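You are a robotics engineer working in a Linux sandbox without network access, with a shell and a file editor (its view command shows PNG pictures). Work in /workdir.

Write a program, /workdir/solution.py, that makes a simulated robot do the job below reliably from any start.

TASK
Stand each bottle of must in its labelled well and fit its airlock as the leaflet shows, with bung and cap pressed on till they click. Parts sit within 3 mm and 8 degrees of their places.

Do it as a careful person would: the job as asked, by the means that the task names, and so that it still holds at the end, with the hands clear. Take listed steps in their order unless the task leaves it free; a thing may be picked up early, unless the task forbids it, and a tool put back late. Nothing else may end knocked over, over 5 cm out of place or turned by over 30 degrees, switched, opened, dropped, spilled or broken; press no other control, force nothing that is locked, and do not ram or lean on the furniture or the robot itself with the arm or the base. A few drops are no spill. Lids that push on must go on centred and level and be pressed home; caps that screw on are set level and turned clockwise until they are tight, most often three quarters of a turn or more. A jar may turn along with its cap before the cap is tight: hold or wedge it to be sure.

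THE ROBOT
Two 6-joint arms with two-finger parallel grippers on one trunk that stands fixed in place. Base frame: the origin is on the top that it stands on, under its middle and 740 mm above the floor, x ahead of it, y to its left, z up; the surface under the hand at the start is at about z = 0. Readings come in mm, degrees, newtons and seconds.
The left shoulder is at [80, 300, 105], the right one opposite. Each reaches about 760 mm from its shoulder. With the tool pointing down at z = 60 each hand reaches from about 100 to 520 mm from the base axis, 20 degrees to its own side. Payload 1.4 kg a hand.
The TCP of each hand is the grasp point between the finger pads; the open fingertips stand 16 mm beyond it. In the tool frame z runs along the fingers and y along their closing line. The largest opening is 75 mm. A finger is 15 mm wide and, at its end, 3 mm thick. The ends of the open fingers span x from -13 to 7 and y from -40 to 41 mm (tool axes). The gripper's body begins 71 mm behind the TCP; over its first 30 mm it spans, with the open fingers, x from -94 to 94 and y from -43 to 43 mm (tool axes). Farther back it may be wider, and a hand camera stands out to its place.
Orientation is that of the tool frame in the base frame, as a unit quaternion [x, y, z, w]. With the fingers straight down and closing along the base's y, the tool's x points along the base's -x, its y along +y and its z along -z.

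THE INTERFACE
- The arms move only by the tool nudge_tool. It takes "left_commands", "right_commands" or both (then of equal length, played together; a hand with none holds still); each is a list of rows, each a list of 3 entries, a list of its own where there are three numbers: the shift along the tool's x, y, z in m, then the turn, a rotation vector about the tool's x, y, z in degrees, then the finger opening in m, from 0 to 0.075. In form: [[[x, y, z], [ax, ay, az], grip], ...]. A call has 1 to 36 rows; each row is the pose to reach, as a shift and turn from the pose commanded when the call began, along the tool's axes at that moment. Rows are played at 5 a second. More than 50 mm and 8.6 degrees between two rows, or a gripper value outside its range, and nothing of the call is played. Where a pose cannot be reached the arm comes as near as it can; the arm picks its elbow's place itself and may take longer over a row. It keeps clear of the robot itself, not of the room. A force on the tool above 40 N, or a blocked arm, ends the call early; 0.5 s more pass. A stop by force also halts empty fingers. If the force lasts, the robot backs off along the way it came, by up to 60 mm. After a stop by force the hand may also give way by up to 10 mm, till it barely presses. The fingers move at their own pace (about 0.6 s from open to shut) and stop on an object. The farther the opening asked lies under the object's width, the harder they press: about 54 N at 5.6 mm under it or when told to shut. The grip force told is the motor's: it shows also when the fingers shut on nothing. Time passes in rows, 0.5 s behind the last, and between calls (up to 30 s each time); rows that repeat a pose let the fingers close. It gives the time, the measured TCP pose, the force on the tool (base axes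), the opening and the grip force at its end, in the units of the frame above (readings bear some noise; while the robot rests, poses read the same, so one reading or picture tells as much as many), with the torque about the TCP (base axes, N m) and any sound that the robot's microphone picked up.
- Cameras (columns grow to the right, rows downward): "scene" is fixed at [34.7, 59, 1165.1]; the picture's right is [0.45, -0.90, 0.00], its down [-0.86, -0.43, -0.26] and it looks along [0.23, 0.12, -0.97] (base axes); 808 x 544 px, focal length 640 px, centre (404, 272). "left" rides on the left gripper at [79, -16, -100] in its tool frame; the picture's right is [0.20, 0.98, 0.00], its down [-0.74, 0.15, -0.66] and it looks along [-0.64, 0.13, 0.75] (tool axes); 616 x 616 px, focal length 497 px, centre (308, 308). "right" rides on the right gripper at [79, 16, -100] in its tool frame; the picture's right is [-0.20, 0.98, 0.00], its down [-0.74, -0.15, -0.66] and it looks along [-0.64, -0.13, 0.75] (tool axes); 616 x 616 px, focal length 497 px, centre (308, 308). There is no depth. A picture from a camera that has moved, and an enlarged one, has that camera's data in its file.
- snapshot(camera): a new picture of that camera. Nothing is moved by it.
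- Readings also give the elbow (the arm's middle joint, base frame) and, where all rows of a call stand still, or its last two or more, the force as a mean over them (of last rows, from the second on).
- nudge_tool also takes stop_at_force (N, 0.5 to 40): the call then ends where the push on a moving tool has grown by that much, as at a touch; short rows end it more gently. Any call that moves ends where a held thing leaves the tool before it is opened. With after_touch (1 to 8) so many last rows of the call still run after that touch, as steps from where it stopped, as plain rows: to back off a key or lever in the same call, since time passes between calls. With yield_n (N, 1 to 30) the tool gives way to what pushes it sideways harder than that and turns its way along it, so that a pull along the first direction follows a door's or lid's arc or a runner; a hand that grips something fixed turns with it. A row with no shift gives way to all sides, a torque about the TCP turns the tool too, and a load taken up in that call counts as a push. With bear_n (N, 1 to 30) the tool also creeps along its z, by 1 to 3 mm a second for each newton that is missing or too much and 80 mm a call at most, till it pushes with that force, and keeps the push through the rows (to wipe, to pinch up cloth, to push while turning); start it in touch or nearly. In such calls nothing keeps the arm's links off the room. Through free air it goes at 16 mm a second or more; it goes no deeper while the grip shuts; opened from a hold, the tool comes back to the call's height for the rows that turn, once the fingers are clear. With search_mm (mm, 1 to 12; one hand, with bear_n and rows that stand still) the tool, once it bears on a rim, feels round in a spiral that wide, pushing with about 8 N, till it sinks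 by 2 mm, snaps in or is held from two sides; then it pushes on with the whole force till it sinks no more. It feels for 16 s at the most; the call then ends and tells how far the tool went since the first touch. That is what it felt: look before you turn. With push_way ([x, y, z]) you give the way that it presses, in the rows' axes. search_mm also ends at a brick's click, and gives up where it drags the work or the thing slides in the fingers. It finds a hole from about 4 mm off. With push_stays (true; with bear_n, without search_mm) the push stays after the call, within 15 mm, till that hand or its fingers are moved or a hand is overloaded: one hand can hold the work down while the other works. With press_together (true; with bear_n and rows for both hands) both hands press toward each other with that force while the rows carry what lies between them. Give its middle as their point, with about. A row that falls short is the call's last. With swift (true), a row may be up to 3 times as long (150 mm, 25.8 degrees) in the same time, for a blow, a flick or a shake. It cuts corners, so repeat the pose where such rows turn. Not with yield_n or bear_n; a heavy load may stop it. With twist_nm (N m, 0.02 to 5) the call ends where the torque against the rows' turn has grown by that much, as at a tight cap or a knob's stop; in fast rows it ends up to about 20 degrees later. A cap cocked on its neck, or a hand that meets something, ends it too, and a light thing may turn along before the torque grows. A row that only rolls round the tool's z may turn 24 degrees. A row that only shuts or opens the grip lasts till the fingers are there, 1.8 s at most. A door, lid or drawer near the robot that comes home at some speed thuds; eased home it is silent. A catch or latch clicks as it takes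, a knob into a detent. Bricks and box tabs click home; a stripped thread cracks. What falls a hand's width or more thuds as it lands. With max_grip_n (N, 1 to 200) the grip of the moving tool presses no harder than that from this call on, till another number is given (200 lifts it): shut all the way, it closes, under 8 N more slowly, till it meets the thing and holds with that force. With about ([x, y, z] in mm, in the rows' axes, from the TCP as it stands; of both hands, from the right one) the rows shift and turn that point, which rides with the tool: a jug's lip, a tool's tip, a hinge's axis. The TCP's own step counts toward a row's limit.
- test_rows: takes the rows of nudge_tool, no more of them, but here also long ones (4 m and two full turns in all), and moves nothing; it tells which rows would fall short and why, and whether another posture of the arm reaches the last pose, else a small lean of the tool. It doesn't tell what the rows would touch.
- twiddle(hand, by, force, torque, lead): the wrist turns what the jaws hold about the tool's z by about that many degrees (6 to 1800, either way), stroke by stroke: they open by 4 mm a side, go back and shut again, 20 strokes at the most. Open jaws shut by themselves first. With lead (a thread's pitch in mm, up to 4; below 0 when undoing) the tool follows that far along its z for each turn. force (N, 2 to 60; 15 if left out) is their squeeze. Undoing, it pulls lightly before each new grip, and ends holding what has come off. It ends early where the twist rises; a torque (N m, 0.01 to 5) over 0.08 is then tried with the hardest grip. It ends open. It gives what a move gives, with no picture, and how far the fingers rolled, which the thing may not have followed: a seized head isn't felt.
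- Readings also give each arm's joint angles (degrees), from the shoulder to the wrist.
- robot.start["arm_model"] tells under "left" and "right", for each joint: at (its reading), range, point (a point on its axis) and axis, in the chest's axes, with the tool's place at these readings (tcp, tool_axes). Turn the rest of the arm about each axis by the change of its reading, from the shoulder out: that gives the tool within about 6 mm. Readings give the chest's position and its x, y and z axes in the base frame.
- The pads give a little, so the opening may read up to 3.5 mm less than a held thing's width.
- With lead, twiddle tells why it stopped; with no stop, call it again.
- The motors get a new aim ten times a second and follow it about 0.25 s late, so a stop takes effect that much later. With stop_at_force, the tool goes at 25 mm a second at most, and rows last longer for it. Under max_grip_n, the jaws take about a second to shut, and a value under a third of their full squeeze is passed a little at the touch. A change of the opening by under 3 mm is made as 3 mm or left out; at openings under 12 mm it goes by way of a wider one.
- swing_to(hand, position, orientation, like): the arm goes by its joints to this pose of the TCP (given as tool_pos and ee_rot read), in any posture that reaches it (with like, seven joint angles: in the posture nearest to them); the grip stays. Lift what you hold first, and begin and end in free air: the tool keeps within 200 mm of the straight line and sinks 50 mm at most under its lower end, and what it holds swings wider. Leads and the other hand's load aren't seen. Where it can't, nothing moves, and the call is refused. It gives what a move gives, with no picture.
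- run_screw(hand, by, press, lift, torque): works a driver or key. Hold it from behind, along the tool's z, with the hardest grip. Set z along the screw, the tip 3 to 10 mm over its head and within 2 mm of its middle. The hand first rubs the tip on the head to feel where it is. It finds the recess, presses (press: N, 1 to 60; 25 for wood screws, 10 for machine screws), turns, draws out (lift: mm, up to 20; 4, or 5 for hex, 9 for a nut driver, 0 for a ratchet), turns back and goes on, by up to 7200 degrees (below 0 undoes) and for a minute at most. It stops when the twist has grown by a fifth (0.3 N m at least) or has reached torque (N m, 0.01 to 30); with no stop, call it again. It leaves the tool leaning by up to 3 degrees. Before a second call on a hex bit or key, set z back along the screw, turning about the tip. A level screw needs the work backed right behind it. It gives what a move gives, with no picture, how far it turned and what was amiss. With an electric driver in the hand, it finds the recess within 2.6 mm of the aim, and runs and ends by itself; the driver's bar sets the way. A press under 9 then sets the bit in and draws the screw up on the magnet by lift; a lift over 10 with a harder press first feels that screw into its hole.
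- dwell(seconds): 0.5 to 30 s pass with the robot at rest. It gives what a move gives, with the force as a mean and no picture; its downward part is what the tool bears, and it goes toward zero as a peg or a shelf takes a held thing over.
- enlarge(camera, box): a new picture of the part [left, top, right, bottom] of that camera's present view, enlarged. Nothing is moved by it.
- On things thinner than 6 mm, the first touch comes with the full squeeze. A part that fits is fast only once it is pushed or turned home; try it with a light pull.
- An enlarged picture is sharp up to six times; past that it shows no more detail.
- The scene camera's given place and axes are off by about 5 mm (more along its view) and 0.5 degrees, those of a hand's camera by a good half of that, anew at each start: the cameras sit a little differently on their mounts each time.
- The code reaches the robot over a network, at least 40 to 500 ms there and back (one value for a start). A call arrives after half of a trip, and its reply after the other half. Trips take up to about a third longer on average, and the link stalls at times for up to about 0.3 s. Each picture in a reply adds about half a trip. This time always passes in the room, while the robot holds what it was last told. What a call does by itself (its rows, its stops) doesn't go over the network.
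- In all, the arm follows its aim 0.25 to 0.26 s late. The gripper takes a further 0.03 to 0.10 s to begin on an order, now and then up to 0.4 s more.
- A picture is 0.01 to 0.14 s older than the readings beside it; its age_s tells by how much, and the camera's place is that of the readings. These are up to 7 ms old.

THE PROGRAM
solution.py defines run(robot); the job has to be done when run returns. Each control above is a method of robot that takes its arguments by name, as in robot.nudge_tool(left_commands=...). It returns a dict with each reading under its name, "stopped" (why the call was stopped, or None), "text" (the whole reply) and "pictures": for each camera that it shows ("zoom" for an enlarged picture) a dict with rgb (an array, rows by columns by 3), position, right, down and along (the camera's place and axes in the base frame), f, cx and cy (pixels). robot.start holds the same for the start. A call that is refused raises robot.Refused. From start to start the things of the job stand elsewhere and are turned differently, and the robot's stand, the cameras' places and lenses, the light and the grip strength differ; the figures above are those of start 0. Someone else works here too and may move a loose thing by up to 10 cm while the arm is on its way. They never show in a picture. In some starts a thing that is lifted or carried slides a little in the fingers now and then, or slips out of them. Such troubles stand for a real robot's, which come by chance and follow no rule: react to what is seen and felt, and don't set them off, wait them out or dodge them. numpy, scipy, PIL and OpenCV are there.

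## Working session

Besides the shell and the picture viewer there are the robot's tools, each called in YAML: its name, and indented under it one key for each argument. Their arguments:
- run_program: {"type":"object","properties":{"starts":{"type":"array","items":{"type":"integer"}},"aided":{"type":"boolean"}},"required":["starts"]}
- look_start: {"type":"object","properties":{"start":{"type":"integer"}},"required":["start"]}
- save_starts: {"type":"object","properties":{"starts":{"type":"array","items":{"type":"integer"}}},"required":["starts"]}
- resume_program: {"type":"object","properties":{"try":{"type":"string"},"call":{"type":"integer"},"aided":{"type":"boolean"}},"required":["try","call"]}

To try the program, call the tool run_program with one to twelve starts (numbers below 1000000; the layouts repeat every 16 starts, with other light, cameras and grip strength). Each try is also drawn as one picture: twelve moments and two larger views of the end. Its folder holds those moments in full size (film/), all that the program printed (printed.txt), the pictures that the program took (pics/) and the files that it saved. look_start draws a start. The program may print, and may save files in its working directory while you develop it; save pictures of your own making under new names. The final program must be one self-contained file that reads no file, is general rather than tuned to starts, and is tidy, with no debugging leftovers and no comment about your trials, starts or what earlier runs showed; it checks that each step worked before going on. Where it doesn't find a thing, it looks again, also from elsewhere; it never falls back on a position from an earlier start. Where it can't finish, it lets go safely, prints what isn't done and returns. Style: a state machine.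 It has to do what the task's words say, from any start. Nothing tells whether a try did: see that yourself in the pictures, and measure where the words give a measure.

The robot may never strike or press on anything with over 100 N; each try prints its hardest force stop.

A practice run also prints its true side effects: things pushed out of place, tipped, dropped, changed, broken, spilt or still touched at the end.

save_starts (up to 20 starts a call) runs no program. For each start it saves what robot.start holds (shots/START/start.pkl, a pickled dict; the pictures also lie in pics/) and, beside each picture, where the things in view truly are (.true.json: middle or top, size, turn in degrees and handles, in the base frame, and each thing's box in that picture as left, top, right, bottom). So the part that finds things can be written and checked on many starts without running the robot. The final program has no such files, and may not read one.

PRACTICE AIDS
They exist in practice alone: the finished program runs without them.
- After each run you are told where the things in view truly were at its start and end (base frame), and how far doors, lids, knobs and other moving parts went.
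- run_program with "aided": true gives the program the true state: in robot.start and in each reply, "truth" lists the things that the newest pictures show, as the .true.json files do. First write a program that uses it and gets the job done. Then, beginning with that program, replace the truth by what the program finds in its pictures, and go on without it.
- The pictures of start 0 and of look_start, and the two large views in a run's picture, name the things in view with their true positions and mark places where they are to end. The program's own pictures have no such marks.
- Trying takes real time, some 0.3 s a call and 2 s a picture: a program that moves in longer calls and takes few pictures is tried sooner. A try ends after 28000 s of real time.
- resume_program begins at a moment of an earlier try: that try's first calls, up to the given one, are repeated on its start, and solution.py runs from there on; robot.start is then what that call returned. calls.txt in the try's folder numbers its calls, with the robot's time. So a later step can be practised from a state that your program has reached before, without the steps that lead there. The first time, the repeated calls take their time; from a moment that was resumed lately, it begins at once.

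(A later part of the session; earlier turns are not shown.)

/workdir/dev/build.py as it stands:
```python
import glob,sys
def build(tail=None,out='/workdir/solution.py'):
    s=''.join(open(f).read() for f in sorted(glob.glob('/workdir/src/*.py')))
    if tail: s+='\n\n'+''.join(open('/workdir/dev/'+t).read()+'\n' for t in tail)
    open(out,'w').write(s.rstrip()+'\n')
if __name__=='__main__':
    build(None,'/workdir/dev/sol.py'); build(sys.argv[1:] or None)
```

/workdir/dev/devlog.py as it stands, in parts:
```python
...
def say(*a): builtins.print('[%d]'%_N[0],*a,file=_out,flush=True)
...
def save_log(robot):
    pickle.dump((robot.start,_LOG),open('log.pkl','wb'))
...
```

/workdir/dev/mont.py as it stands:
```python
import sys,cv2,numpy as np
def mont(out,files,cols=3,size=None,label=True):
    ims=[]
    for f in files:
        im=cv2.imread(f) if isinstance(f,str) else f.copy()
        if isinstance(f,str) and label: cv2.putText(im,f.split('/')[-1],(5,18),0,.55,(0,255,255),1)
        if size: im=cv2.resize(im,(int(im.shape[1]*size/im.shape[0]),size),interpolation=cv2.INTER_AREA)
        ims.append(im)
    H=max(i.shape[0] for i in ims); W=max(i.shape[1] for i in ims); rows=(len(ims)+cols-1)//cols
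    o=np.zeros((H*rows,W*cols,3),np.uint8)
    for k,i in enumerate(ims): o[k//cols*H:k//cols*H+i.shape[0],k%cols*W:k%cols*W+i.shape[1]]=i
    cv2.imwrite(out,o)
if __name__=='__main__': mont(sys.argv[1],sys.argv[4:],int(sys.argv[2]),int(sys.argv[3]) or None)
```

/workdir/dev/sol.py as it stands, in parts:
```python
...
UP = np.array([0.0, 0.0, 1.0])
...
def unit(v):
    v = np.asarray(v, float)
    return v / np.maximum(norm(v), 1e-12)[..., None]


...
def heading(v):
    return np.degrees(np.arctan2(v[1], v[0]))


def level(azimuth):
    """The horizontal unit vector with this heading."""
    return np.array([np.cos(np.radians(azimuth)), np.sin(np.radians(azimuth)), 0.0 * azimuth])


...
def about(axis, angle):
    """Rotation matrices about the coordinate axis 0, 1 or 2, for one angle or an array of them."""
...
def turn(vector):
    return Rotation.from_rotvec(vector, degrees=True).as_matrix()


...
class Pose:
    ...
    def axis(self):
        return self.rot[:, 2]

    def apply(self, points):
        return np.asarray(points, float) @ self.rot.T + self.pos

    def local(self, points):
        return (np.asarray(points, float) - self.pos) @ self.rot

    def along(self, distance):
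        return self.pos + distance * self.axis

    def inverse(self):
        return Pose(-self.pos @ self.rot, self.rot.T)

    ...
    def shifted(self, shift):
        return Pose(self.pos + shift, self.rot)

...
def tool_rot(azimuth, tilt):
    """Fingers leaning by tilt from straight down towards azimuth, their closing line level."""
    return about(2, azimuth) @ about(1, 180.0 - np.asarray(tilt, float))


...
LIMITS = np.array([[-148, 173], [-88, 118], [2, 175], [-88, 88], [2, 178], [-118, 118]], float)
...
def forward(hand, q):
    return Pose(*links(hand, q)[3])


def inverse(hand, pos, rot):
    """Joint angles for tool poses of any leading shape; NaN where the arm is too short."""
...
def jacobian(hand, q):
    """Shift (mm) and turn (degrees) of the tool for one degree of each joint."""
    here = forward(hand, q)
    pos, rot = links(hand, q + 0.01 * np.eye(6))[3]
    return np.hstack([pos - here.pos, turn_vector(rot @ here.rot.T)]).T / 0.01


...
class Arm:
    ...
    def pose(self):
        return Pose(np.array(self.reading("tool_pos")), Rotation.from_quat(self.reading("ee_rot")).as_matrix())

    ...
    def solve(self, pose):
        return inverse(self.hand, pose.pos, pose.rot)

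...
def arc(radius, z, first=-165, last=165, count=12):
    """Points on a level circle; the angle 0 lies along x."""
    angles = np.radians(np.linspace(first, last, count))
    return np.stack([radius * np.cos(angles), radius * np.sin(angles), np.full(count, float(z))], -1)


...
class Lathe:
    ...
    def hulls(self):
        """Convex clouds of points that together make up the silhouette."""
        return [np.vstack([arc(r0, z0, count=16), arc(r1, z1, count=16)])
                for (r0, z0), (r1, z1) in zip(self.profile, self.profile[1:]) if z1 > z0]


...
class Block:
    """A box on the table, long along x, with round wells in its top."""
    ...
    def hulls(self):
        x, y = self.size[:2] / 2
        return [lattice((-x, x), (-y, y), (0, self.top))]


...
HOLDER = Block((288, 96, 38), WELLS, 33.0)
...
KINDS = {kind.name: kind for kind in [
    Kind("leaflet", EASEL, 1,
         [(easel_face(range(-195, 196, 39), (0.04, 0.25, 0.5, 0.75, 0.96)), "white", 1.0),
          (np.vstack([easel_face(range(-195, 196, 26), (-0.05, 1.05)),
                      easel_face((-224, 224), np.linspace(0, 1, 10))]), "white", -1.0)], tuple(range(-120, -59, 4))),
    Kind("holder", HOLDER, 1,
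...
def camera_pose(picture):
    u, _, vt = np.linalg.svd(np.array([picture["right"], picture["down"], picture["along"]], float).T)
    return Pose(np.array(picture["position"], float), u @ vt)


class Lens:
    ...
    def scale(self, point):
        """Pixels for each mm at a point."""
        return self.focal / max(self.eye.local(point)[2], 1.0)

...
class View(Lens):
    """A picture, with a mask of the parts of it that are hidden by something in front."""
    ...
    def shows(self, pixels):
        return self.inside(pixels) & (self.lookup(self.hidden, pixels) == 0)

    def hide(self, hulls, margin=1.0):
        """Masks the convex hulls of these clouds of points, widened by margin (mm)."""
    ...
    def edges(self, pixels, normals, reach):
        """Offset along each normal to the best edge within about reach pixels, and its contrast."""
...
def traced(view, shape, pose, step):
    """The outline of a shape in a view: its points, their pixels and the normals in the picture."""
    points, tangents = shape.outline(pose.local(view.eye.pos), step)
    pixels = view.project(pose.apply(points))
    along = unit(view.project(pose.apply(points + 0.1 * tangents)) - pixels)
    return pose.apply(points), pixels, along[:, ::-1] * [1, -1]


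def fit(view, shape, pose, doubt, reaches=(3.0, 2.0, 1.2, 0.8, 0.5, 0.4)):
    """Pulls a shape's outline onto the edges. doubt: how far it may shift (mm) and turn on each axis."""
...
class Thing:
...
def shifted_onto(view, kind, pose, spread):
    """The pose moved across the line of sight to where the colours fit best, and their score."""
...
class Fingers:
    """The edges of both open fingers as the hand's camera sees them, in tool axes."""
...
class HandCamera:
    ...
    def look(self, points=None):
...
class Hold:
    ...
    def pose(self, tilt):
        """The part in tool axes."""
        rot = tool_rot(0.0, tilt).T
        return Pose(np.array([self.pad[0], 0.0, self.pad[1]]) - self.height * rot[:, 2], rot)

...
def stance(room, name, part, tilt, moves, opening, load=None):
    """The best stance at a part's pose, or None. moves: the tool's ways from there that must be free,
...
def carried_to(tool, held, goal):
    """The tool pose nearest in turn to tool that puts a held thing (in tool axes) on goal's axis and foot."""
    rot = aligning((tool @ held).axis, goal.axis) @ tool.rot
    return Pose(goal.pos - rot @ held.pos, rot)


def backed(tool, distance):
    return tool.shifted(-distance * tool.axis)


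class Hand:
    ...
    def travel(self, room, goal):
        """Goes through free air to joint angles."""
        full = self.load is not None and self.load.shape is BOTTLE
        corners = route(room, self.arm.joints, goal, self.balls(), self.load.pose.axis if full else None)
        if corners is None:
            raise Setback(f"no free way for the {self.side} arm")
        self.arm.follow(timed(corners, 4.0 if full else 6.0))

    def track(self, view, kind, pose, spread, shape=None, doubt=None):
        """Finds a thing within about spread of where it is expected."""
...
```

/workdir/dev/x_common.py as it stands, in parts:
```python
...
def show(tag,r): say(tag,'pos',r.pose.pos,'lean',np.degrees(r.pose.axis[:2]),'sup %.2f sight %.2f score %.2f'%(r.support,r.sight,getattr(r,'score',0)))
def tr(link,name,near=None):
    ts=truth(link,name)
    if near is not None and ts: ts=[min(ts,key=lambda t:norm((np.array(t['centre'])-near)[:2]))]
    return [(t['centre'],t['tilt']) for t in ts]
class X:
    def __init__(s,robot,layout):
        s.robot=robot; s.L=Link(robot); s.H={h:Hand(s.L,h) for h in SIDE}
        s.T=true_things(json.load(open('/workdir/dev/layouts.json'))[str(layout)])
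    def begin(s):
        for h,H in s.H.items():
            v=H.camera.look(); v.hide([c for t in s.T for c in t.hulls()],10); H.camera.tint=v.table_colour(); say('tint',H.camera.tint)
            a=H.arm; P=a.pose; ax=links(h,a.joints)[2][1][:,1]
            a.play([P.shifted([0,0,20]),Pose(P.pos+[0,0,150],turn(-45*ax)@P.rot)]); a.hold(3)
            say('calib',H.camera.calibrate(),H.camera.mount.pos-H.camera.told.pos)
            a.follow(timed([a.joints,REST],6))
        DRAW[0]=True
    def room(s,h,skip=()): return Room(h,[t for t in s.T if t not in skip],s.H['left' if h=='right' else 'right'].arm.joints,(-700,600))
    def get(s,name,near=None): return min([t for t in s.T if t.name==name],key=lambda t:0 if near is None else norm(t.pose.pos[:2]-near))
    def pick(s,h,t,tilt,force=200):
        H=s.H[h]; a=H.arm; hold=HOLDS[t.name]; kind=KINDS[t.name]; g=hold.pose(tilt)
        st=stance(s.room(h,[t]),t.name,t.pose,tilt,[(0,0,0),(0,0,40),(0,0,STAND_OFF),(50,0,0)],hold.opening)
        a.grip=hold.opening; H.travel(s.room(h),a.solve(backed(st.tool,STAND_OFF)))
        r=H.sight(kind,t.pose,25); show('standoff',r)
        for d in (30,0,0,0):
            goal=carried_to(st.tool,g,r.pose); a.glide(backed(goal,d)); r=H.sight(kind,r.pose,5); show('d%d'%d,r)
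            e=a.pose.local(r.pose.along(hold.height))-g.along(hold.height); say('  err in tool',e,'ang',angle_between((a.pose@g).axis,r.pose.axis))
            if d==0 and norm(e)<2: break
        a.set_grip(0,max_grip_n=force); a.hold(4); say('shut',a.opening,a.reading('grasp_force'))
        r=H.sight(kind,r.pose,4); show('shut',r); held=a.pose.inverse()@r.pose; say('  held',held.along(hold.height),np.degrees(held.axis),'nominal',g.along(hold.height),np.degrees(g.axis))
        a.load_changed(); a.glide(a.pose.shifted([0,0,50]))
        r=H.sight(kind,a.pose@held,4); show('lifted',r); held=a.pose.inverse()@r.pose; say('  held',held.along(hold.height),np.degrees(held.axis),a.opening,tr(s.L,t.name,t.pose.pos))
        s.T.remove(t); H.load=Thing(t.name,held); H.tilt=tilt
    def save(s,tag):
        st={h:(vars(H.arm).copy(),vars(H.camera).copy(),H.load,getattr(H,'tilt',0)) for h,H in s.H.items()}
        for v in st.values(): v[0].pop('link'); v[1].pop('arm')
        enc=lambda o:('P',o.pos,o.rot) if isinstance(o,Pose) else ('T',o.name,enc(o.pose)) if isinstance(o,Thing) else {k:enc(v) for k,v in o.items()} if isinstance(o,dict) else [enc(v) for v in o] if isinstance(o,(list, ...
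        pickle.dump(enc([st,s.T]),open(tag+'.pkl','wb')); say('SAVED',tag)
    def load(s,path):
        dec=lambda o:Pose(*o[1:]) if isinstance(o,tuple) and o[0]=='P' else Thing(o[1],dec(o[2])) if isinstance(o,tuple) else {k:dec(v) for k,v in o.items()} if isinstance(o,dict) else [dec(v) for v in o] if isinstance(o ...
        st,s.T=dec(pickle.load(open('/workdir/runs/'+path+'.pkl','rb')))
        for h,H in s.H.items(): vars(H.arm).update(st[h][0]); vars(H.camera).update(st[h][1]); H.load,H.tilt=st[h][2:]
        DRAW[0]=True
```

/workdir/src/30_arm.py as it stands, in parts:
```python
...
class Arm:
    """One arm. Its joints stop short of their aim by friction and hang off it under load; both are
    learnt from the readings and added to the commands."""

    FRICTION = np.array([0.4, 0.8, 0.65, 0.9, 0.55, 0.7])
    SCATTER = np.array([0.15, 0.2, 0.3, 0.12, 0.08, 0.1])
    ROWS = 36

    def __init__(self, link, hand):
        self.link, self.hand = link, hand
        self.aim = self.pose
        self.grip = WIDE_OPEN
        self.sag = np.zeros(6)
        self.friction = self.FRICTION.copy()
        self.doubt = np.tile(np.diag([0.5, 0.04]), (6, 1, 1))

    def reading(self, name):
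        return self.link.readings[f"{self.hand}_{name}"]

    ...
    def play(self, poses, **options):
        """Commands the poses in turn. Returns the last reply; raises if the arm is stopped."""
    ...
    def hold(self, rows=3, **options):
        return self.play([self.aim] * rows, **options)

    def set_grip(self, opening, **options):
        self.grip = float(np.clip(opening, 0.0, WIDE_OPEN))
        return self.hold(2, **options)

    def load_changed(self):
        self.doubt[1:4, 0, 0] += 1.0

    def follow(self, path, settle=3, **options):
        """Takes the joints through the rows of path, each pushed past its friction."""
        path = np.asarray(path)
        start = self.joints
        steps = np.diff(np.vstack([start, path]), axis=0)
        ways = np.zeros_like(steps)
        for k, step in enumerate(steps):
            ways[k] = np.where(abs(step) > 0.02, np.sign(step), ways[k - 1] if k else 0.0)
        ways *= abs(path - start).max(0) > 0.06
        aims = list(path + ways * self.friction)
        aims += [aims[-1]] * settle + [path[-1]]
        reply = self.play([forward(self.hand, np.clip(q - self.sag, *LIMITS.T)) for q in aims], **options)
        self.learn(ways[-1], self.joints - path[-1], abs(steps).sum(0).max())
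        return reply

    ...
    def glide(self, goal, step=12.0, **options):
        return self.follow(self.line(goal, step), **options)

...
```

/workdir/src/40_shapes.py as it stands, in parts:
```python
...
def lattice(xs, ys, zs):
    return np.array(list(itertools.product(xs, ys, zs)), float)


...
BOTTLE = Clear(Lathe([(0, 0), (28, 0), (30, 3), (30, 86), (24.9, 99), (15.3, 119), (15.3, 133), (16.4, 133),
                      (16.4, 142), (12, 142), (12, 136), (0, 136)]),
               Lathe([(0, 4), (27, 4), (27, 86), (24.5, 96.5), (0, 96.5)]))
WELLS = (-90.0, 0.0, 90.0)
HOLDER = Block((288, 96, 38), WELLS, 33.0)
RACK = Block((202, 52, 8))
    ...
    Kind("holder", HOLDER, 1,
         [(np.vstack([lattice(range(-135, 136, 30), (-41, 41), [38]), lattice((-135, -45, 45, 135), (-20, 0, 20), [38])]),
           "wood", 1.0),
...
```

View /workdir/v/a.png

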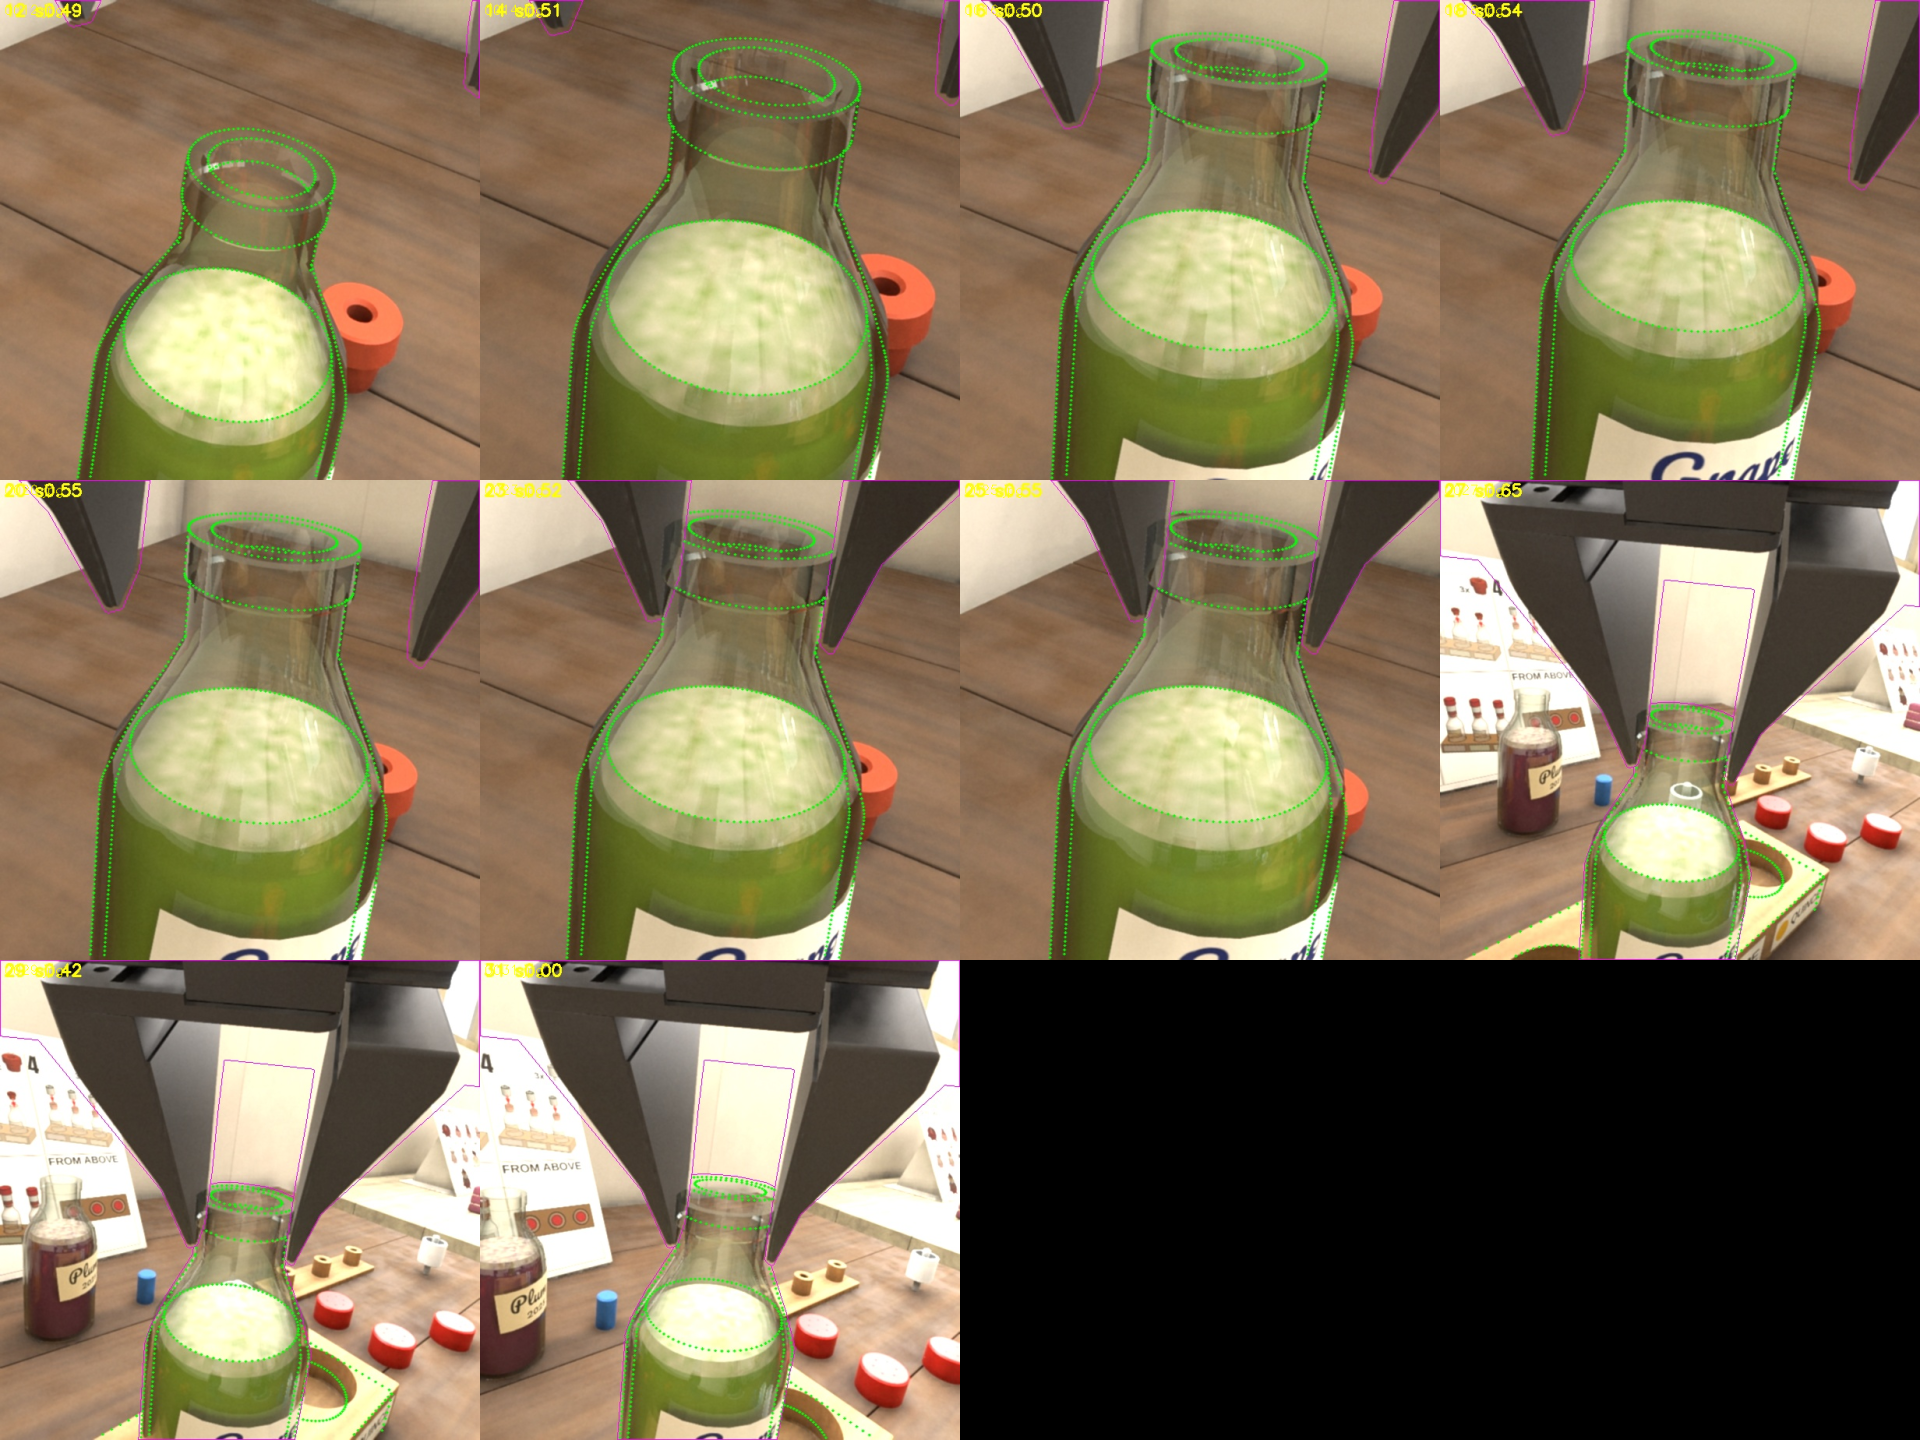

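```bash
cd /workdir && cat > dev/x2.py <<'E'
def run(robot):
  x=X(robot,12); 
  try:
    x.begin(); h='right'; H=x.H[h]; a=H.arm; hol=x.get('holder'); P=hol.pose
    for k,(wx,tilt,az,back,up) in enumerate(((0,10,50,90,150),(0,25,50,100,130),(90,10,45,40,130))):
        w=P.apply([wx,0,0]); goal=Pose(w+up*UP-back*level(az)*(1 if k else 0),tool_rot(az,tilt))
        q=a.solve(goal); say(q)
        H.travel(x.room(h),q)
        v=H.camera.look()
        Q,sc=shifted_onto(v,KINDS['holder'],P,25)
        f=fit(v,HOLDER,Q,[10,10,10,4,4,4],(6,4,3,2,1.4,1,.7,.5)); show('holder',f)
        v=H.camera.look(f.pose.apply(arc(50,38)+[wx,0,0])); f=fit(v,HOLDER,f.pose,[1,1,1,.1,.1,.1],(1,.7,.5)); show('holder',f)
  finally: save_log(robot)
E
python3 dev/build.py devlog.py x_common.py x2.py
cat > /tmp/sag.py <<'E'
import sys; sys.path.insert(0,'dev')
from sol import *
import pickle
np.set_printoptions(precision=2,suppress=True,linewidth=170)
st,L=pickle.load(open('runs/013_start12/log.pkl','rb'))
aim=Pose(np.array(st['left_tool_pos']),Rotation.from_quat(st['left_ee_rot']).as_matrix())
for n,c,k,r in L:
    if 'left_commands' in k:
        s,t,g=k['left_commands'][-1]; aim=aim@Pose(np.array(s)*1000,turn(t))
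        P=Pose(np.array(r['left_tool_pos']),Rotation.from_quat(r['left_ee_rot']).as_matrix())
        q=inverse('left',P.pos,P.rot); J=jacobian('left',q)
        print(n,len(k['left_commands']),'q-aim',q-inverse('left',aim.pos,aim.rot),'lever z',J[2]*57.3,'F',r['left_contact_force'],r['left_moment'])
E
python3 /tmp/sag.py
```

```text
2 7 q-aim [ 0.1   0.91 -1.75  2.8   0.28 -0.02] lever z [   0.   -313.48 -358.63 -131.06   -1.06    0.58] F [0.9, -0.4, 3.1] [0.03, 0.06, -0.03]
3 3 q-aim [ 0.05  0.76 -1.18  1.15  0.26 -0.05] lever z [   0.   -317.97 -363.82 -135.46   -1.06    0.57] F [1.6, -0.4, 2.7] [0.01, 0.02, 0.01]
5 22 q-aim [ 0.17 -0.55  0.55 -0.08  0.45 -0.61] lever z [   0.   -232.96 -367.16 -200.86   -1.26   -0.08] F [-0.1, -0.4, 1.1] [0.04, 0.06, -0.01]
11 24 q-aim [-0.19  0.24  0.31 -0.25 -0.58  0.24] lever z [   0.   -236.85 -335.19  -96.28   -3.26    0.99] F [-0.4, 0.4, 0.4] [-0.05, 0.01, -0.05]
13 10 q-aim [-0.37  0.01 -0.24  0.05 -0.53 -0.52] lever z [   0.   -268.94 -346.5   -96.48    5.51   -1.58] F [-0.5, 0.4, 0.4] [0.0, 0.02, -0.02]
15 8 q-aim [-0.39 -0.01 -0.14 -0.01 -0.48 -0.65] lever z [   0.   -284.8  -348.4   -96.15    5.81   -1.72] F [0.5, 0.1, 0.5] [0.01, 0.02, -0.01]
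17 5 q-aim [-0.22  0.04 -0.16  0.53 -0.37 -0.06] lever z [   0.   -281.46 -345.21  -92.97    5.16   -1.33] F [-0.1, 0.5, 0.5] [-0.01, -0.01, -0.04]
19 5 q-aim [-0.24  0.1  -0.06  0.12 -0.15 -0.16] lever z [   0.   -283.54 -347.24  -95.      5.34   -1.5 ] F [-0.6, 1.0, -0.3] [0.0, -0.02, 0.0]
21 2 q-aim [-0.29  0.11 -0.07  0.15 -0.25 -0.06] lever z [   0.   -283.52 -347.18  -94.93    5.02   -1.4 ] F [0.6, 0.4, -1.0] [0.06, -0.04, 0.01]
22 4 q-aim [-0.29  0.11 -0.07  0.15 -0.25 -0.06] lever z [   0.   -283.52 -347.18  -94.93    5.02   -1.4 ] F [-0.6, 0.0, 0.5] [0.04, -0.03, -0.01]
24 10 q-aim [-0.22  0.48  1.87  1.53 -0.35 -0.39] lever z [   0.   -272.73 -329.12  -80.25    5.18   -1.44] F [-0.7, 1.0, -5.7] [-0.02, 0.0, 0.0]
26 34 q-aim [-0.43  0.76  1.02  2.3  -0.32 -0.36] lever z [   0.   -284.73 -340.17  -95.96    2.21   -0.04] F [0.2, -0.6, -4.5] [-0.01, -0.03, -0.01]
28 9 q-aim [-0.21  0.57  1.56  2.28 -0.07 -0.31] lever z [   0.   -329.02 -342.96  -96.77    2.44   -0.15] F [-1.9, 2.7, -6.0] [-0.03, -0.01, 0.0]
30 10 q-aim [-0.03  0.51  1.68  2.08  0.2  -0.06] lever z [   0.   -375.21 -343.65  -97.86    2.27   -0.1 ] F [-0.6, 1.4, -6.0] [-0.01, -0.05, 0.03]
```

run_program:
  starts: [12]
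  aided: true

```text
start 12: the program ran to its end; ended at 31 s after 19 calls; force stops 0; side effects: none; picture: runs/014_start12/film.png
truly, at the start (base frame, mm): bottle holder middle [294.0, -24.0, 19.0], turned -86.0 degrees; plum must bottle middle [503.0, -3.0, 71.0], turned -56.0 degrees; airlock cup middle [152.0, -146.0, 32.0], turned -50.0 degrees; airlock bell middle [208.0, -76.0, 17.0], turned 70.0 degrees; grape must bottle middle [356.0, 378.0, 71.0], turned -38.0 degrees; airlock cup middle [401.0, -127.0, 32.0], turned 142.0 degrees; airlock bell middle [86.0, -133.0, 17.0], turned 155.0 degrees; quince must bottle middle [504.0, 122.0, 71.0], turned -76.0 degrees; airlock cup middle [367.0, -494.0, 32.0], turned 54.0 degrees; airlock bell middle [504.0, -91.0, 17.0], turned -157.0 degrees; rubber bung middle [399.0, 192.0, 14.0], turned -83.0 degrees; rubber bung middle [473.0, 375.0, 14.0], turned 66.0 degrees; airlock cap middle [371.0, -253.0, 12.0], turned -117.0 degrees; rubber bung middle [267.0, 270.0, 14.0], turned 118.0 degrees; airlock cap middle [300.0, -253.0, 12.0], turned 105.0 degrees; airlock holder middle [440.0, -320.0, 15.0], turned -90.0 degrees
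truly, at the end (base frame, mm): bottle holder middle [294.0, -24.0, 19.0], turned -86.0 degrees; plum must bottle middle [503.0, -3.0, 71.0], turned -56.0 degrees; airlock cup middle [152.0, -146.0, 32.0], turned -50.0 degrees; airlock bell middle [208.0, -76.0, 17.0], turned 70.0 degrees; grape must bottle middle [356.0, 378.0, 71.0], turned -38.0 degrees; airlock cup middle [401.0, -127.0, 32.0], turned 142.0 degrees; airlock bell middle [86.0, -133.0, 17.0], turned 155.0 degrees; quince must bottle middle [504.0, 122.0, 71.0], turned -76.0 degrees; airlock cup middle [367.0, -494.0, 32.0], turned 54.0 degrees; airlock bell middle [504.0, -91.0, 17.0], turned -157.0 degrees; rubber bung middle [399.0, 192.0, 14.0], turned -83.0 degrees; airlock cap middle [275.0, -342.0, 12.0], turned -100.0 degrees; rubber bung middle [473.0, 375.0, 14.0], turned 66.0 degrees; airlock cap middle [371.0, -253.0, 12.0], turned -117.0 degrees; rubber bung middle [267.0, 270.0, 14.0], turned 118.0 degrees; airlock cap middle [300.0, -253.0, 12.0], turned 105.0 degrees
```

```bash
cd /workdir && d=runs/014_start12; cat $d/dev.txt; python3 dev/mont.py v/a.png 3 600 $d/fit/*.jpg
```

```text
[1] tint [143.76 113.1   88.25]
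[4] calib True [-0.18 -0.56  1.85]
[6] tint [139.85 113.15  89.92]
[9] calib True [-0.89  0.46 -1.08]
[10] [49.72 21.07 72.9  76.04 89.95 -0.28]
[12] holder pos [290.56 -27.08  -4.16] lean [1.76 0.19] sup 0.46 sight 0.59 score 0.00
[13] holder pos [290.61 -27.02  -4.22] lean [1.76 0.19] sup 0.32 sight 0.27 score 0.00
[13] [ 49.54 -15.82 117.9   52.92  89.81  -0.41]
[15] holder pos [284.7  -24.88  -6.43] lean [0.27 1.51] sup 0.28 sight 0.87 score 0.00
[16] holder pos [284.76 -25.11  -6.39] lean [0.27 1.52] sup 0.14 sight 0.40 score 0.00
[16] [ 37.12  -1.36 103.89  67.56  88.64  -7.77]
[18] holder pos [283.57 -26.98  -3.27] lean [2.57 0.9 ] sup 0.44 sight 0.62 score 0.00
[19] holder pos [283.3  -27.13  -3.23] lean [2.56 0.91] sup 0.32 sight 0.32 score 0.00
```

View /workdir/v/a.png

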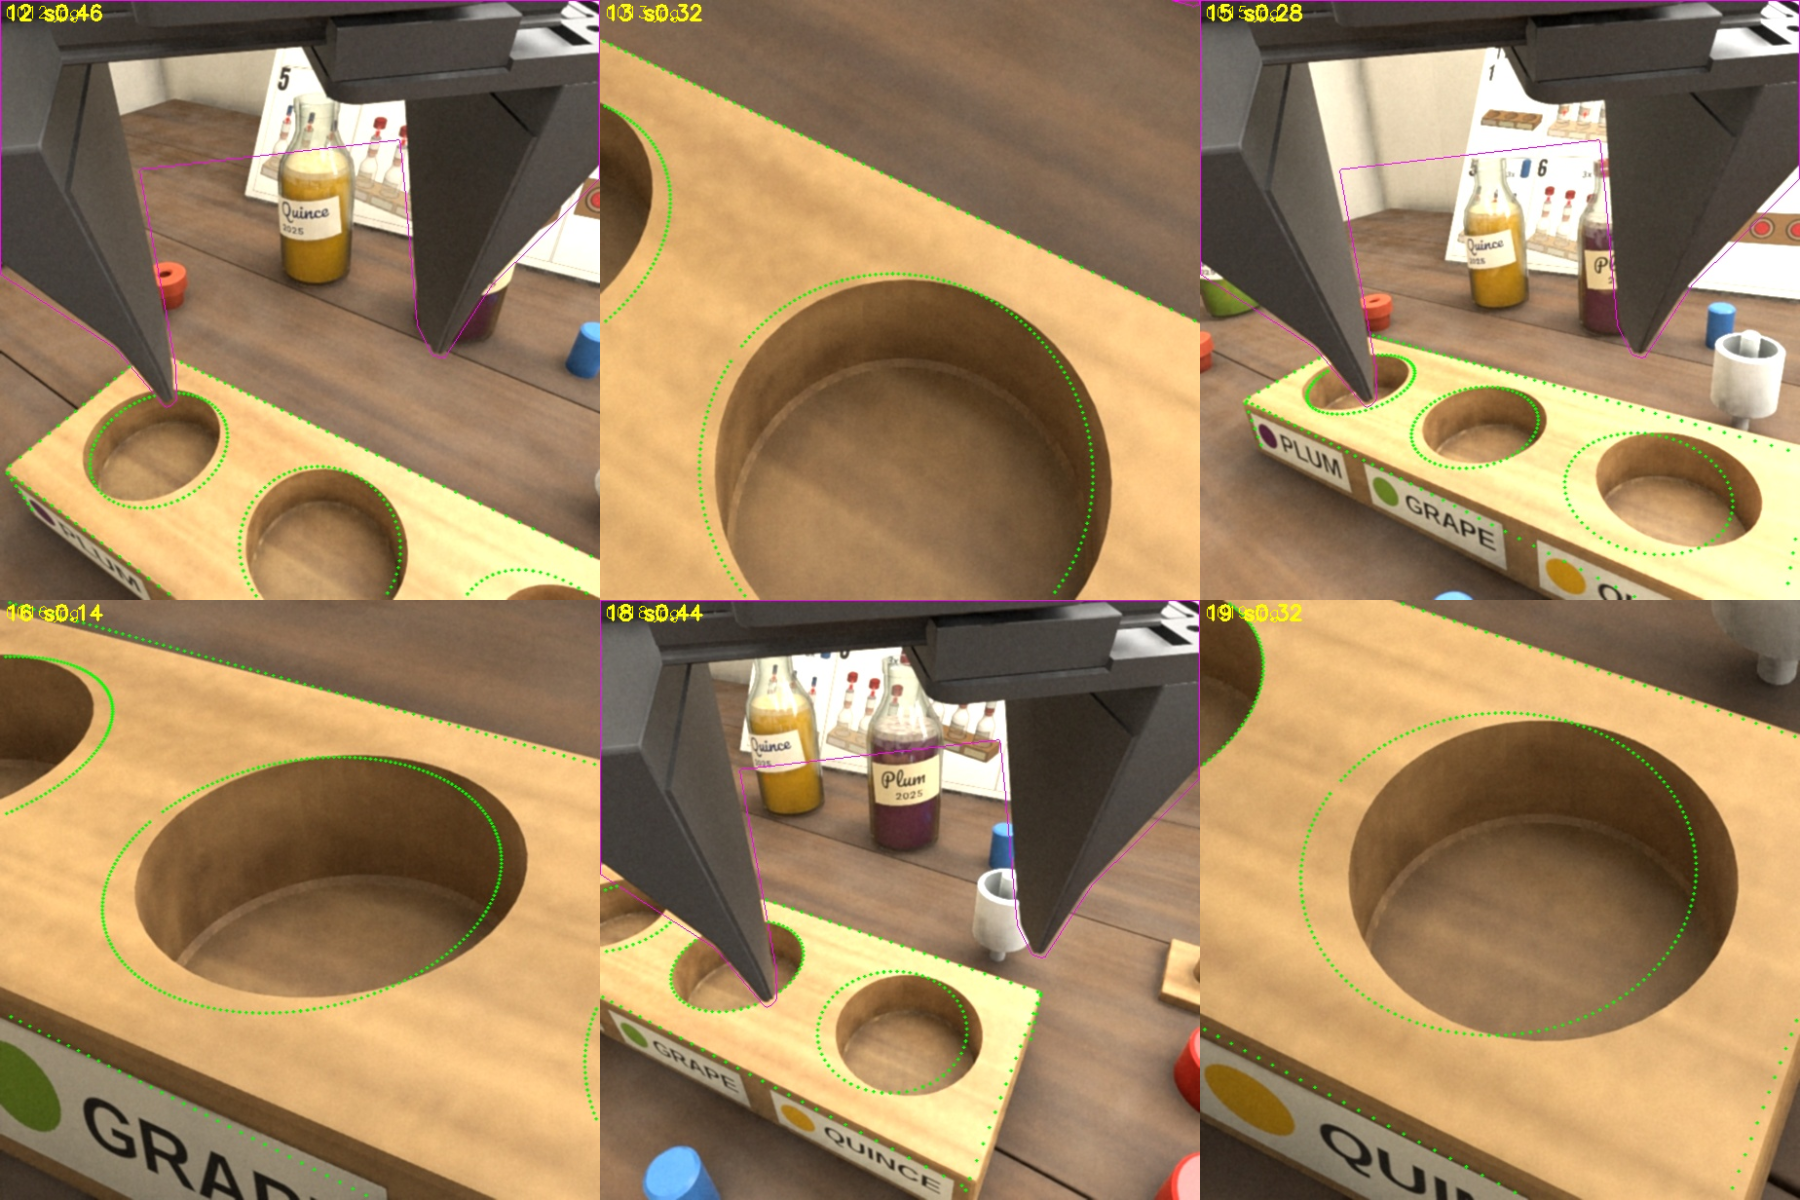

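```bash
cd /workdir && cat > dev/off.py <<'E'
import sys; sys.path.insert(0,'/workdir/dev')
from sol import *
import pickle,json,glob
np.set_printoptions(precision=2,suppress=True,linewidth=170)
def rd(r,h): return Pose(np.array(r[h+'_tool_pos']),Rotation.from_quat(r[h+'_ee_rot']).as_matrix())
class Log:
    def __init__(s,run):
        s.start,L=pickle.load(open(glob.glob('/workdir/runs/%s*'%run)[0]+'/log.pkl','rb')); s.L={n:(c,k,r) for n,c,k,r in L}
    def pic(s,n):
        p=dict(list(s.L[n][2]['pictures'].values())[0]); p['rgb']=cv2.imdecode(p['rgb'],1); return p
    def readings(s,n):
        while n>0:
            if n in s.L and 'left_tool_pos' in s.L[n][2]: return s.L[n][2]
            n-=1
        return s.start
    def view(s,n,mount_shift=(0,0,0),tint=None):
        h=s.L[n][1]['camera']; p=s.pic(n)
        if h=='scene': v=View(p); v.tint=tint; return v
        r=s.readings(n); tool=rd(r,h); eye=camera_pose(p)
        v=View(p,eye.shifted(tool.rot@np.array(mount_shift,float))); v.tool=tool; v.tint=None if tint is None else np.array(tint)
        v.doubt=np.array([10,10,8,3,3,8]); v.hide([tool.apply(c) for c in Fingers(r[h+'_opening']).hulls()],.7); return v
def draw(v,items,gain=1.2,flip=True):
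    im=np.clip(v.rgb[...,::-1]*gain,0,255).astype(np.uint8)
    for shape,pose in items:
        px=traced(v,shape,pose,max(6/v.scale(pose.pos),.3))[1]
        for p in px[v.shows(px)]: cv2.circle(im,tuple(np.round(p*8).astype(int).tolist()),8,(0,255,0),-1,cv2.LINE_AA,3)
    return im[::-1,::-1].copy() if flip else im
def sheet(ims,cols,size,path='/workdir/v/a.png'):
    ims=[cv2.resize(i,(size,size*i.shape[0]//i.shape[1]),interpolation=cv2.INTER_AREA) for i in ims]
    H=max(i.shape[0] for i in ims); ims=[cv2.copyMakeBorder(i,0,H-i.shape[0],0,0,0) for i in ims]
    ims+=[ims[0]*0]*(-len(ims)%cols); cv2.imwrite(path,np.vstack([np.hstack(ims[i:i+cols]) for i in range(0,len(ims),cols)]))
E
cat > /tmp/w.py <<'E'
import sys; sys.path.insert(0,'/workdir/dev')
from off import *
G=Log('014'); ms=[-.89,.46,-1.08]
for n,wx in ((12,0),(15,0),(18,96)):
    v=G.view(n,ms); P=Pose(np.array([288,-27,-3.]),about(2,-86))
    P=fit(v,Block((288,96,38),(-96,0,96),32.5),P,[10,10,10,4,4,4],(8,6,4,3,2,1.4,1,.7,.5)).pose
    for R in (31.5,32,32.5,33,33.5):
        f=fit(v,Block((288,96,38),(-96,0,96),R),P,[10,10,10,4,4,4],(1,.7,.5,.4)); print(n,R,'%.2f'%f.support,f.pose.pos,np.degrees(f.pose.axis[:2]))
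    z=G.view(n+1,ms)
    class Ring:
        radius=33;top=0
        def __init__(s,r,z,half=False): s.r,s.z,s.half=r,z,half
        def outline(s,eye,step):
            a=heading(-eye); c=arc(1,0,a-55,a+55,60) if s.half else arc(1,0,-177,177,120); return c*s.r+[0,0,s.z],np.cross(UP,c)
    W=P@Pose(np.array([wx,0,0.]))
    best=max((fit(z,Ring(r,38),W,[2,2,.01,.01,.01,.01],(.7,.5,.3)).support,r) for r in np.arange(31,34,.25)); print('  rim',best)
    W=fit(z,Ring(best[1],38),W,[2,2,.01,.01,.01,.01],(.7,.5,.3)).pose
    for zz in np.arange(0,16,1.):
        pts,px,nr=traced(z,Ring(best[1],zz,True),W,1); o,c=z.edges(px,nr,2.0); print('   z',zz,'%.3f'%np.median(c),end='')
    print()
E
python3 /tmp/w.py
```

```text
12 31.5 0.62 [289.05 -31.78  -0.89] [3.84 0.13]
12 32 0.63 [288.96 -30.79  -0.99] [ 4.56 -0.43]
12 32.5 0.93 [288.82 -30.83  -0.71] [3.94 0.13]
12 33 0.79 [289.99 -29.97  -2.88] [ 3.14 -0.33]
12 33.5 0.55 [290.28 -29.37  -3.45] [ 2.64 -0.19]
  rim (np.float64(0.8764044943820225), np.float64(32.5))
   z 0.0 0.018   z 1.0 0.017   z 2.0 0.017   z 3.0 0.018   z 4.0 0.017   z 5.0 0.017   z 6.0 0.018   z 7.0 0.030   z 8.0 0.056   z 9.0 0.051   z 10.0 0.019   z 11.0 0.098   z 12.0 0.102   z 13.0 0.030   z 14.0 0.017   z 15.0 0.018
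15 31.5 0.58 [286.62 -28.89  -5.83] [2.69 0.88]
15 32 0.92 [286.26 -28.54  -5.4 ] [2.62 1.09]
15 32.5 0.97 [287.11 -27.81  -6.15] [2.51 0.87]
15 33 0.71 [287.87 -27.1   -7.11] [2.41 0.8 ]
15 33.5 0.62 [288.84 -26.44  -8.13] [2.16 0.51]
  rim (np.float64(1.0), np.float64(32.5))
   z 0.0 0.014   z 1.0 0.012   z 2.0 0.016   z 3.0 0.018   z 4.0 0.024   z 5.0 0.024   z 6.0 0.021   z 7.0 0.022   z 8.0 0.022   z 9.0 0.046   z 10.0 0.022   z 11.0 0.129   z 12.0 0.124   z 13.0 0.016   z 14.0 0.015   z 15.0 0.013
18 31.5 0.57 [281.4  -27.77  -1.43] [4.19 0.37]
18 32 0.72 [282.14 -27.44  -2.21] [ 3.74 -0.  ]
18 32.5 0.97 [282.59 -27.2   -2.46] [ 3.51 -0.31]
18 33 0.78 [281.64 -27.39  -1.71] [4.14 0.01]
18 33.5 0.67 [280.56 -27.78  -0.74] [4.75 0.39]
  rim (np.float64(0.8333333333333334), np.float64(32.75))
   z 0.0 0.021   z 1.0 0.024   z 2.0 0.024   z 3.0 0.025   z 4.0 0.025   z 5.0 0.024   z 6.0 0.025   z 7.0 0.024   z 8.0 0.059   z 9.0 0.051   z 10.0 0.020   z 11.0 0.085   z 12.0 0.074   z 13.0 0.017   z 14.0 0.017   z 15.0 0.017
```

```bash
cd /workdir && python3 - <<'E'
import re
s=open('src/40_shapes.py').read()
s=s.replace("WELLS = (-90.0, 0.0, 90.0)\nHOLDER = Block((288, 96, 38), WELLS, 33.0)","WELLS, WELL_FLOOR = (-96.0, 0.0, 96.0), 10.0\nHOLDER = Block((288, 96, 38), WELLS, 32.5)")
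s=s.replace("lattice((-135, -45, 45, 135), (-20, 0, 20), [38])","lattice((-137, -48, 48, 137), (-20, 0, 20), [38])")
open('src/40_shapes.py','w').write(s)
s=open('src/30_arm.py').read()
s=s.replace("""    ROWS = 36
""","""    STIFFNESS = np.array([80.0, 80.0, 80.0, 10.0, 10.0, 10.0]) * 1000 * np.radians(1) ** 2
    ROWS = 36
""")
s=s.replace("""        self.sag = np.zeros(6)
        self.friction""","""        self.sag = np.zeros(6)
        self.weight, self.lever = 0.0, np.zeros(3)
        self.friction""")
s=s.replace("""    def follow(self""","""    def give(self, q, force):
        \"\"\"How far the joints yield to a force on the thing in the hand.\"\"\"
        slopes = jacobian(self.hand, q)
        moment = np.cross(forward(self.hand, q).rot @ self.lever, force)
        return (force @ slopes[:3] + moment @ np.radians(slopes[3:])) / self.STIFFNESS

    def command(self, q, push=0.0):
        \"\"\"The pose to ask for so that the joints rest at q while the hand presses down with push (N).\"\"\"
        aim = q - self.sag - self.give(q, (push - self.weight) * UP)
        return forward(self.hand, np.clip(aim, *LIMITS.T))

    def follow(self""")
s=s.replace("[forward(self.hand, np.clip(q - self.sag, *LIMITS.T)) for q in aims]","[self.command(q) for q in aims]")
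open('src/30_arm.py','w').write(s)
s=open('dev/x_common.py').read()
s=s.replace("a.load_changed(); a.glide(a.pose.shifted([0,0,50]))","a.lever=held.along(hold.height); a.weight=4.5 if t.shape is BOTTLE else 0.1; a.load_changed(); p0=a.pose; a.glide(a.pose.shifted([0,0,50])); say('lift',a.pose.pos-p0.pos,a.force)")
open('dev/x_common.py','w').write(s)
E
cat > dev/x1.py <<'E'
def run(robot):
  x=X(robot,12); 
  try:
    x.begin(); h='left'; H=x.H[h]; a=H.arm; hol=x.get('holder')
    b=x.get('grape'); x.pick(h,b,30); x.save('held')
    well=Pose(hol.pose.apply([0,0,10]))
    st=stance(x.room(h,[hol]),'grape',well,30,[(0,0,0),(55,0,0),(55,90,0),(0,0,50)],59); say(st.tool.pos,a.solve(st.tool))
    back=unit(st.tool.rot[:,0]*[1,1,0]); P=hol.pose
    for k,(d,yaw) in enumerate(((110,-15),(80,0),(40,0))):
        q=a.solve(st.tool.shifted(50*UP+d*back))+[yaw,0,0,0,0,0]
        H.travel(x.room(h),q)
        v=H.camera.look(); r=H.track(v,KINDS['grape'],v.tool@H.load.pose,3); show('bottle',r); say('  in tool',(v.tool.inverse()@r.pose).pos)
        v.hide(Thing('grape',r.pose).hulls(),1)
        if k==0: P,sc=shifted_onto(v,KINDS['holder'],P,25)
        f=fit(v,HOLDER,P,[10,10,10,4,4,4],(6,4,3,2,1.4,1,.7,.5)); show('holder',f); P=f.pose
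        if k==0: P0=P
        say('  bottle in holder',P.local(r.pose.along(71)),P0.local(r.pose.along(71)),'truth',hol.pose.local(tr(x.L,'grape')[0][0]))
    W=P0@Pose(np.array([0,0,10.]))
    for z in (36,36):
        goal=carried_to(a.pose,H.load.pose,Pose(W.along(z),W.rot)); a.glide(goal)
        say('over',W.local((a.pose@H.load.pose).pos),'truth',hol.pose.local(tr(x.L,'grape')[0][0]),tr(x.L,'grape'))
    x.save('over')
    for z in (15,-2):
        goal=carried_to(a.pose,H.load.pose,Pose(W.along(z),W.rot)); a.glide(goal,5)
        say('down',W.local((a.pose@H.load.pose).pos),'truth',hol.pose.local(tr(x.L,'grape')[0][0]),tr(x.L,'grape'),a.force)
    q=a.joints; a.weight=0; x.save('down')
    for F in (0,5,10,15,20,25,30,15,0):
        a.play([a.command(q,F)]*5); say(F,'F',a.force,a.reading('moment'),'dq',a.joints-q,'off',a.solve(a.aim)-a.joints,'dp',a.pose.pos-forward(h,q).pos,tr(x.L,'grape'))
    a.set_grip(59); a.hold(3); a.glide(backed(a.pose,60)); say(tr(x.L,'grape')); x.T.append(Thing('grape',well)); H.load=None; x.save('placed')
  finally: save_log(robot)
E
python3 dev/build.py devlog.py x_common.py x1.py
```

```text
(no output)
```

run_program:
  starts: [12]
  aided: true

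```text
start 12: the program ran to its end; ended at 79 s after 47 calls; force stops 0; side effects: none; picture: runs/015_start12/film.png
truly, at the start (base frame, mm): bottle holder middle [294.0, -24.0, 19.0], turned -86.0 degrees; plum must bottle middle [503.0, -3.0, 71.0], turned -56.0 degrees; airlock cup middle [152.0, -146.0, 32.0], turned -50.0 degrees; airlock bell middle [208.0, -76.0, 17.0], turned 70.0 degrees; grape must bottle middle [356.0, 378.0, 71.0], turned -38.0 degrees; airlock cup middle [401.0, -127.0, 32.0], turned 142.0 degrees; airlock bell middle [86.0, -133.0, 17.0], turned 155.0 degrees; quince must bottle middle [504.0, 122.0, 71.0], turned -76.0 degrees; airlock cup middle [367.0, -494.0, 32.0], turned 54.0 degrees; airlock bell middle [504.0, -91.0, 17.0], turned -157.0 degrees; rubber bung middle [399.0, 192.0, 14.0], turned -83.0 degrees; rubber bung middle [473.0, 375.0, 14.0], turned 66.0 degrees; airlock cap middle [371.0, -253.0, 12.0], turned -117.0 degrees; rubber bung middle [267.0, 270.0, 14.0], turned 118.0 degrees; airlock cap middle [300.0, -253.0, 12.0], turned 105.0 degrees; airlock holder middle [440.0, -320.0, 15.0], turned -90.0 degrees
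truly, at the end (base frame, mm): bottle holder middle [294.0, -24.0, 19.0], turned -86.0 degrees; plum must bottle middle [505.0, -2.0, 71.0], turned -56.0 degrees; airlock cup middle [152.0, -146.0, 32.0], turned -50.0 degrees; airlock bell middle [208.0, -76.0, 17.0], turned 70.0 degrees; grape must bottle middle [437.0, 12.0, 29.0], turned 35.0 degrees; airlock cup middle [401.0, -127.0, 32.0], turned 142.0 degrees; airlock bell middle [86.0, -133.0, 17.0], turned 155.0 degrees; quince must bottle middle [504.0, 122.0, 71.0], turned -76.0 degrees; airlock cup middle [367.0, -494.0, 32.0], turned 54.0 degrees; airlock bell middle [504.0, -91.0, 17.0], turned -157.0 degrees; rubber bung middle [399.0, 192.0, 14.0], turned -83.0 degrees; airlock cap middle [275.0, -342.0, 12.0], turned -100.0 degrees; rubber bung middle [473.0, 375.0, 14.0], turned 66.0 degrees; airlock cap middle [371.0, -253.0, 12.0], turned -117.0 degrees; airlock cap middle [300.0, -253.0, 12.0], turned 105.0 degrees; airlock holder middle [440.0, -320.0, 15.0], turned -90.0 degrees
```

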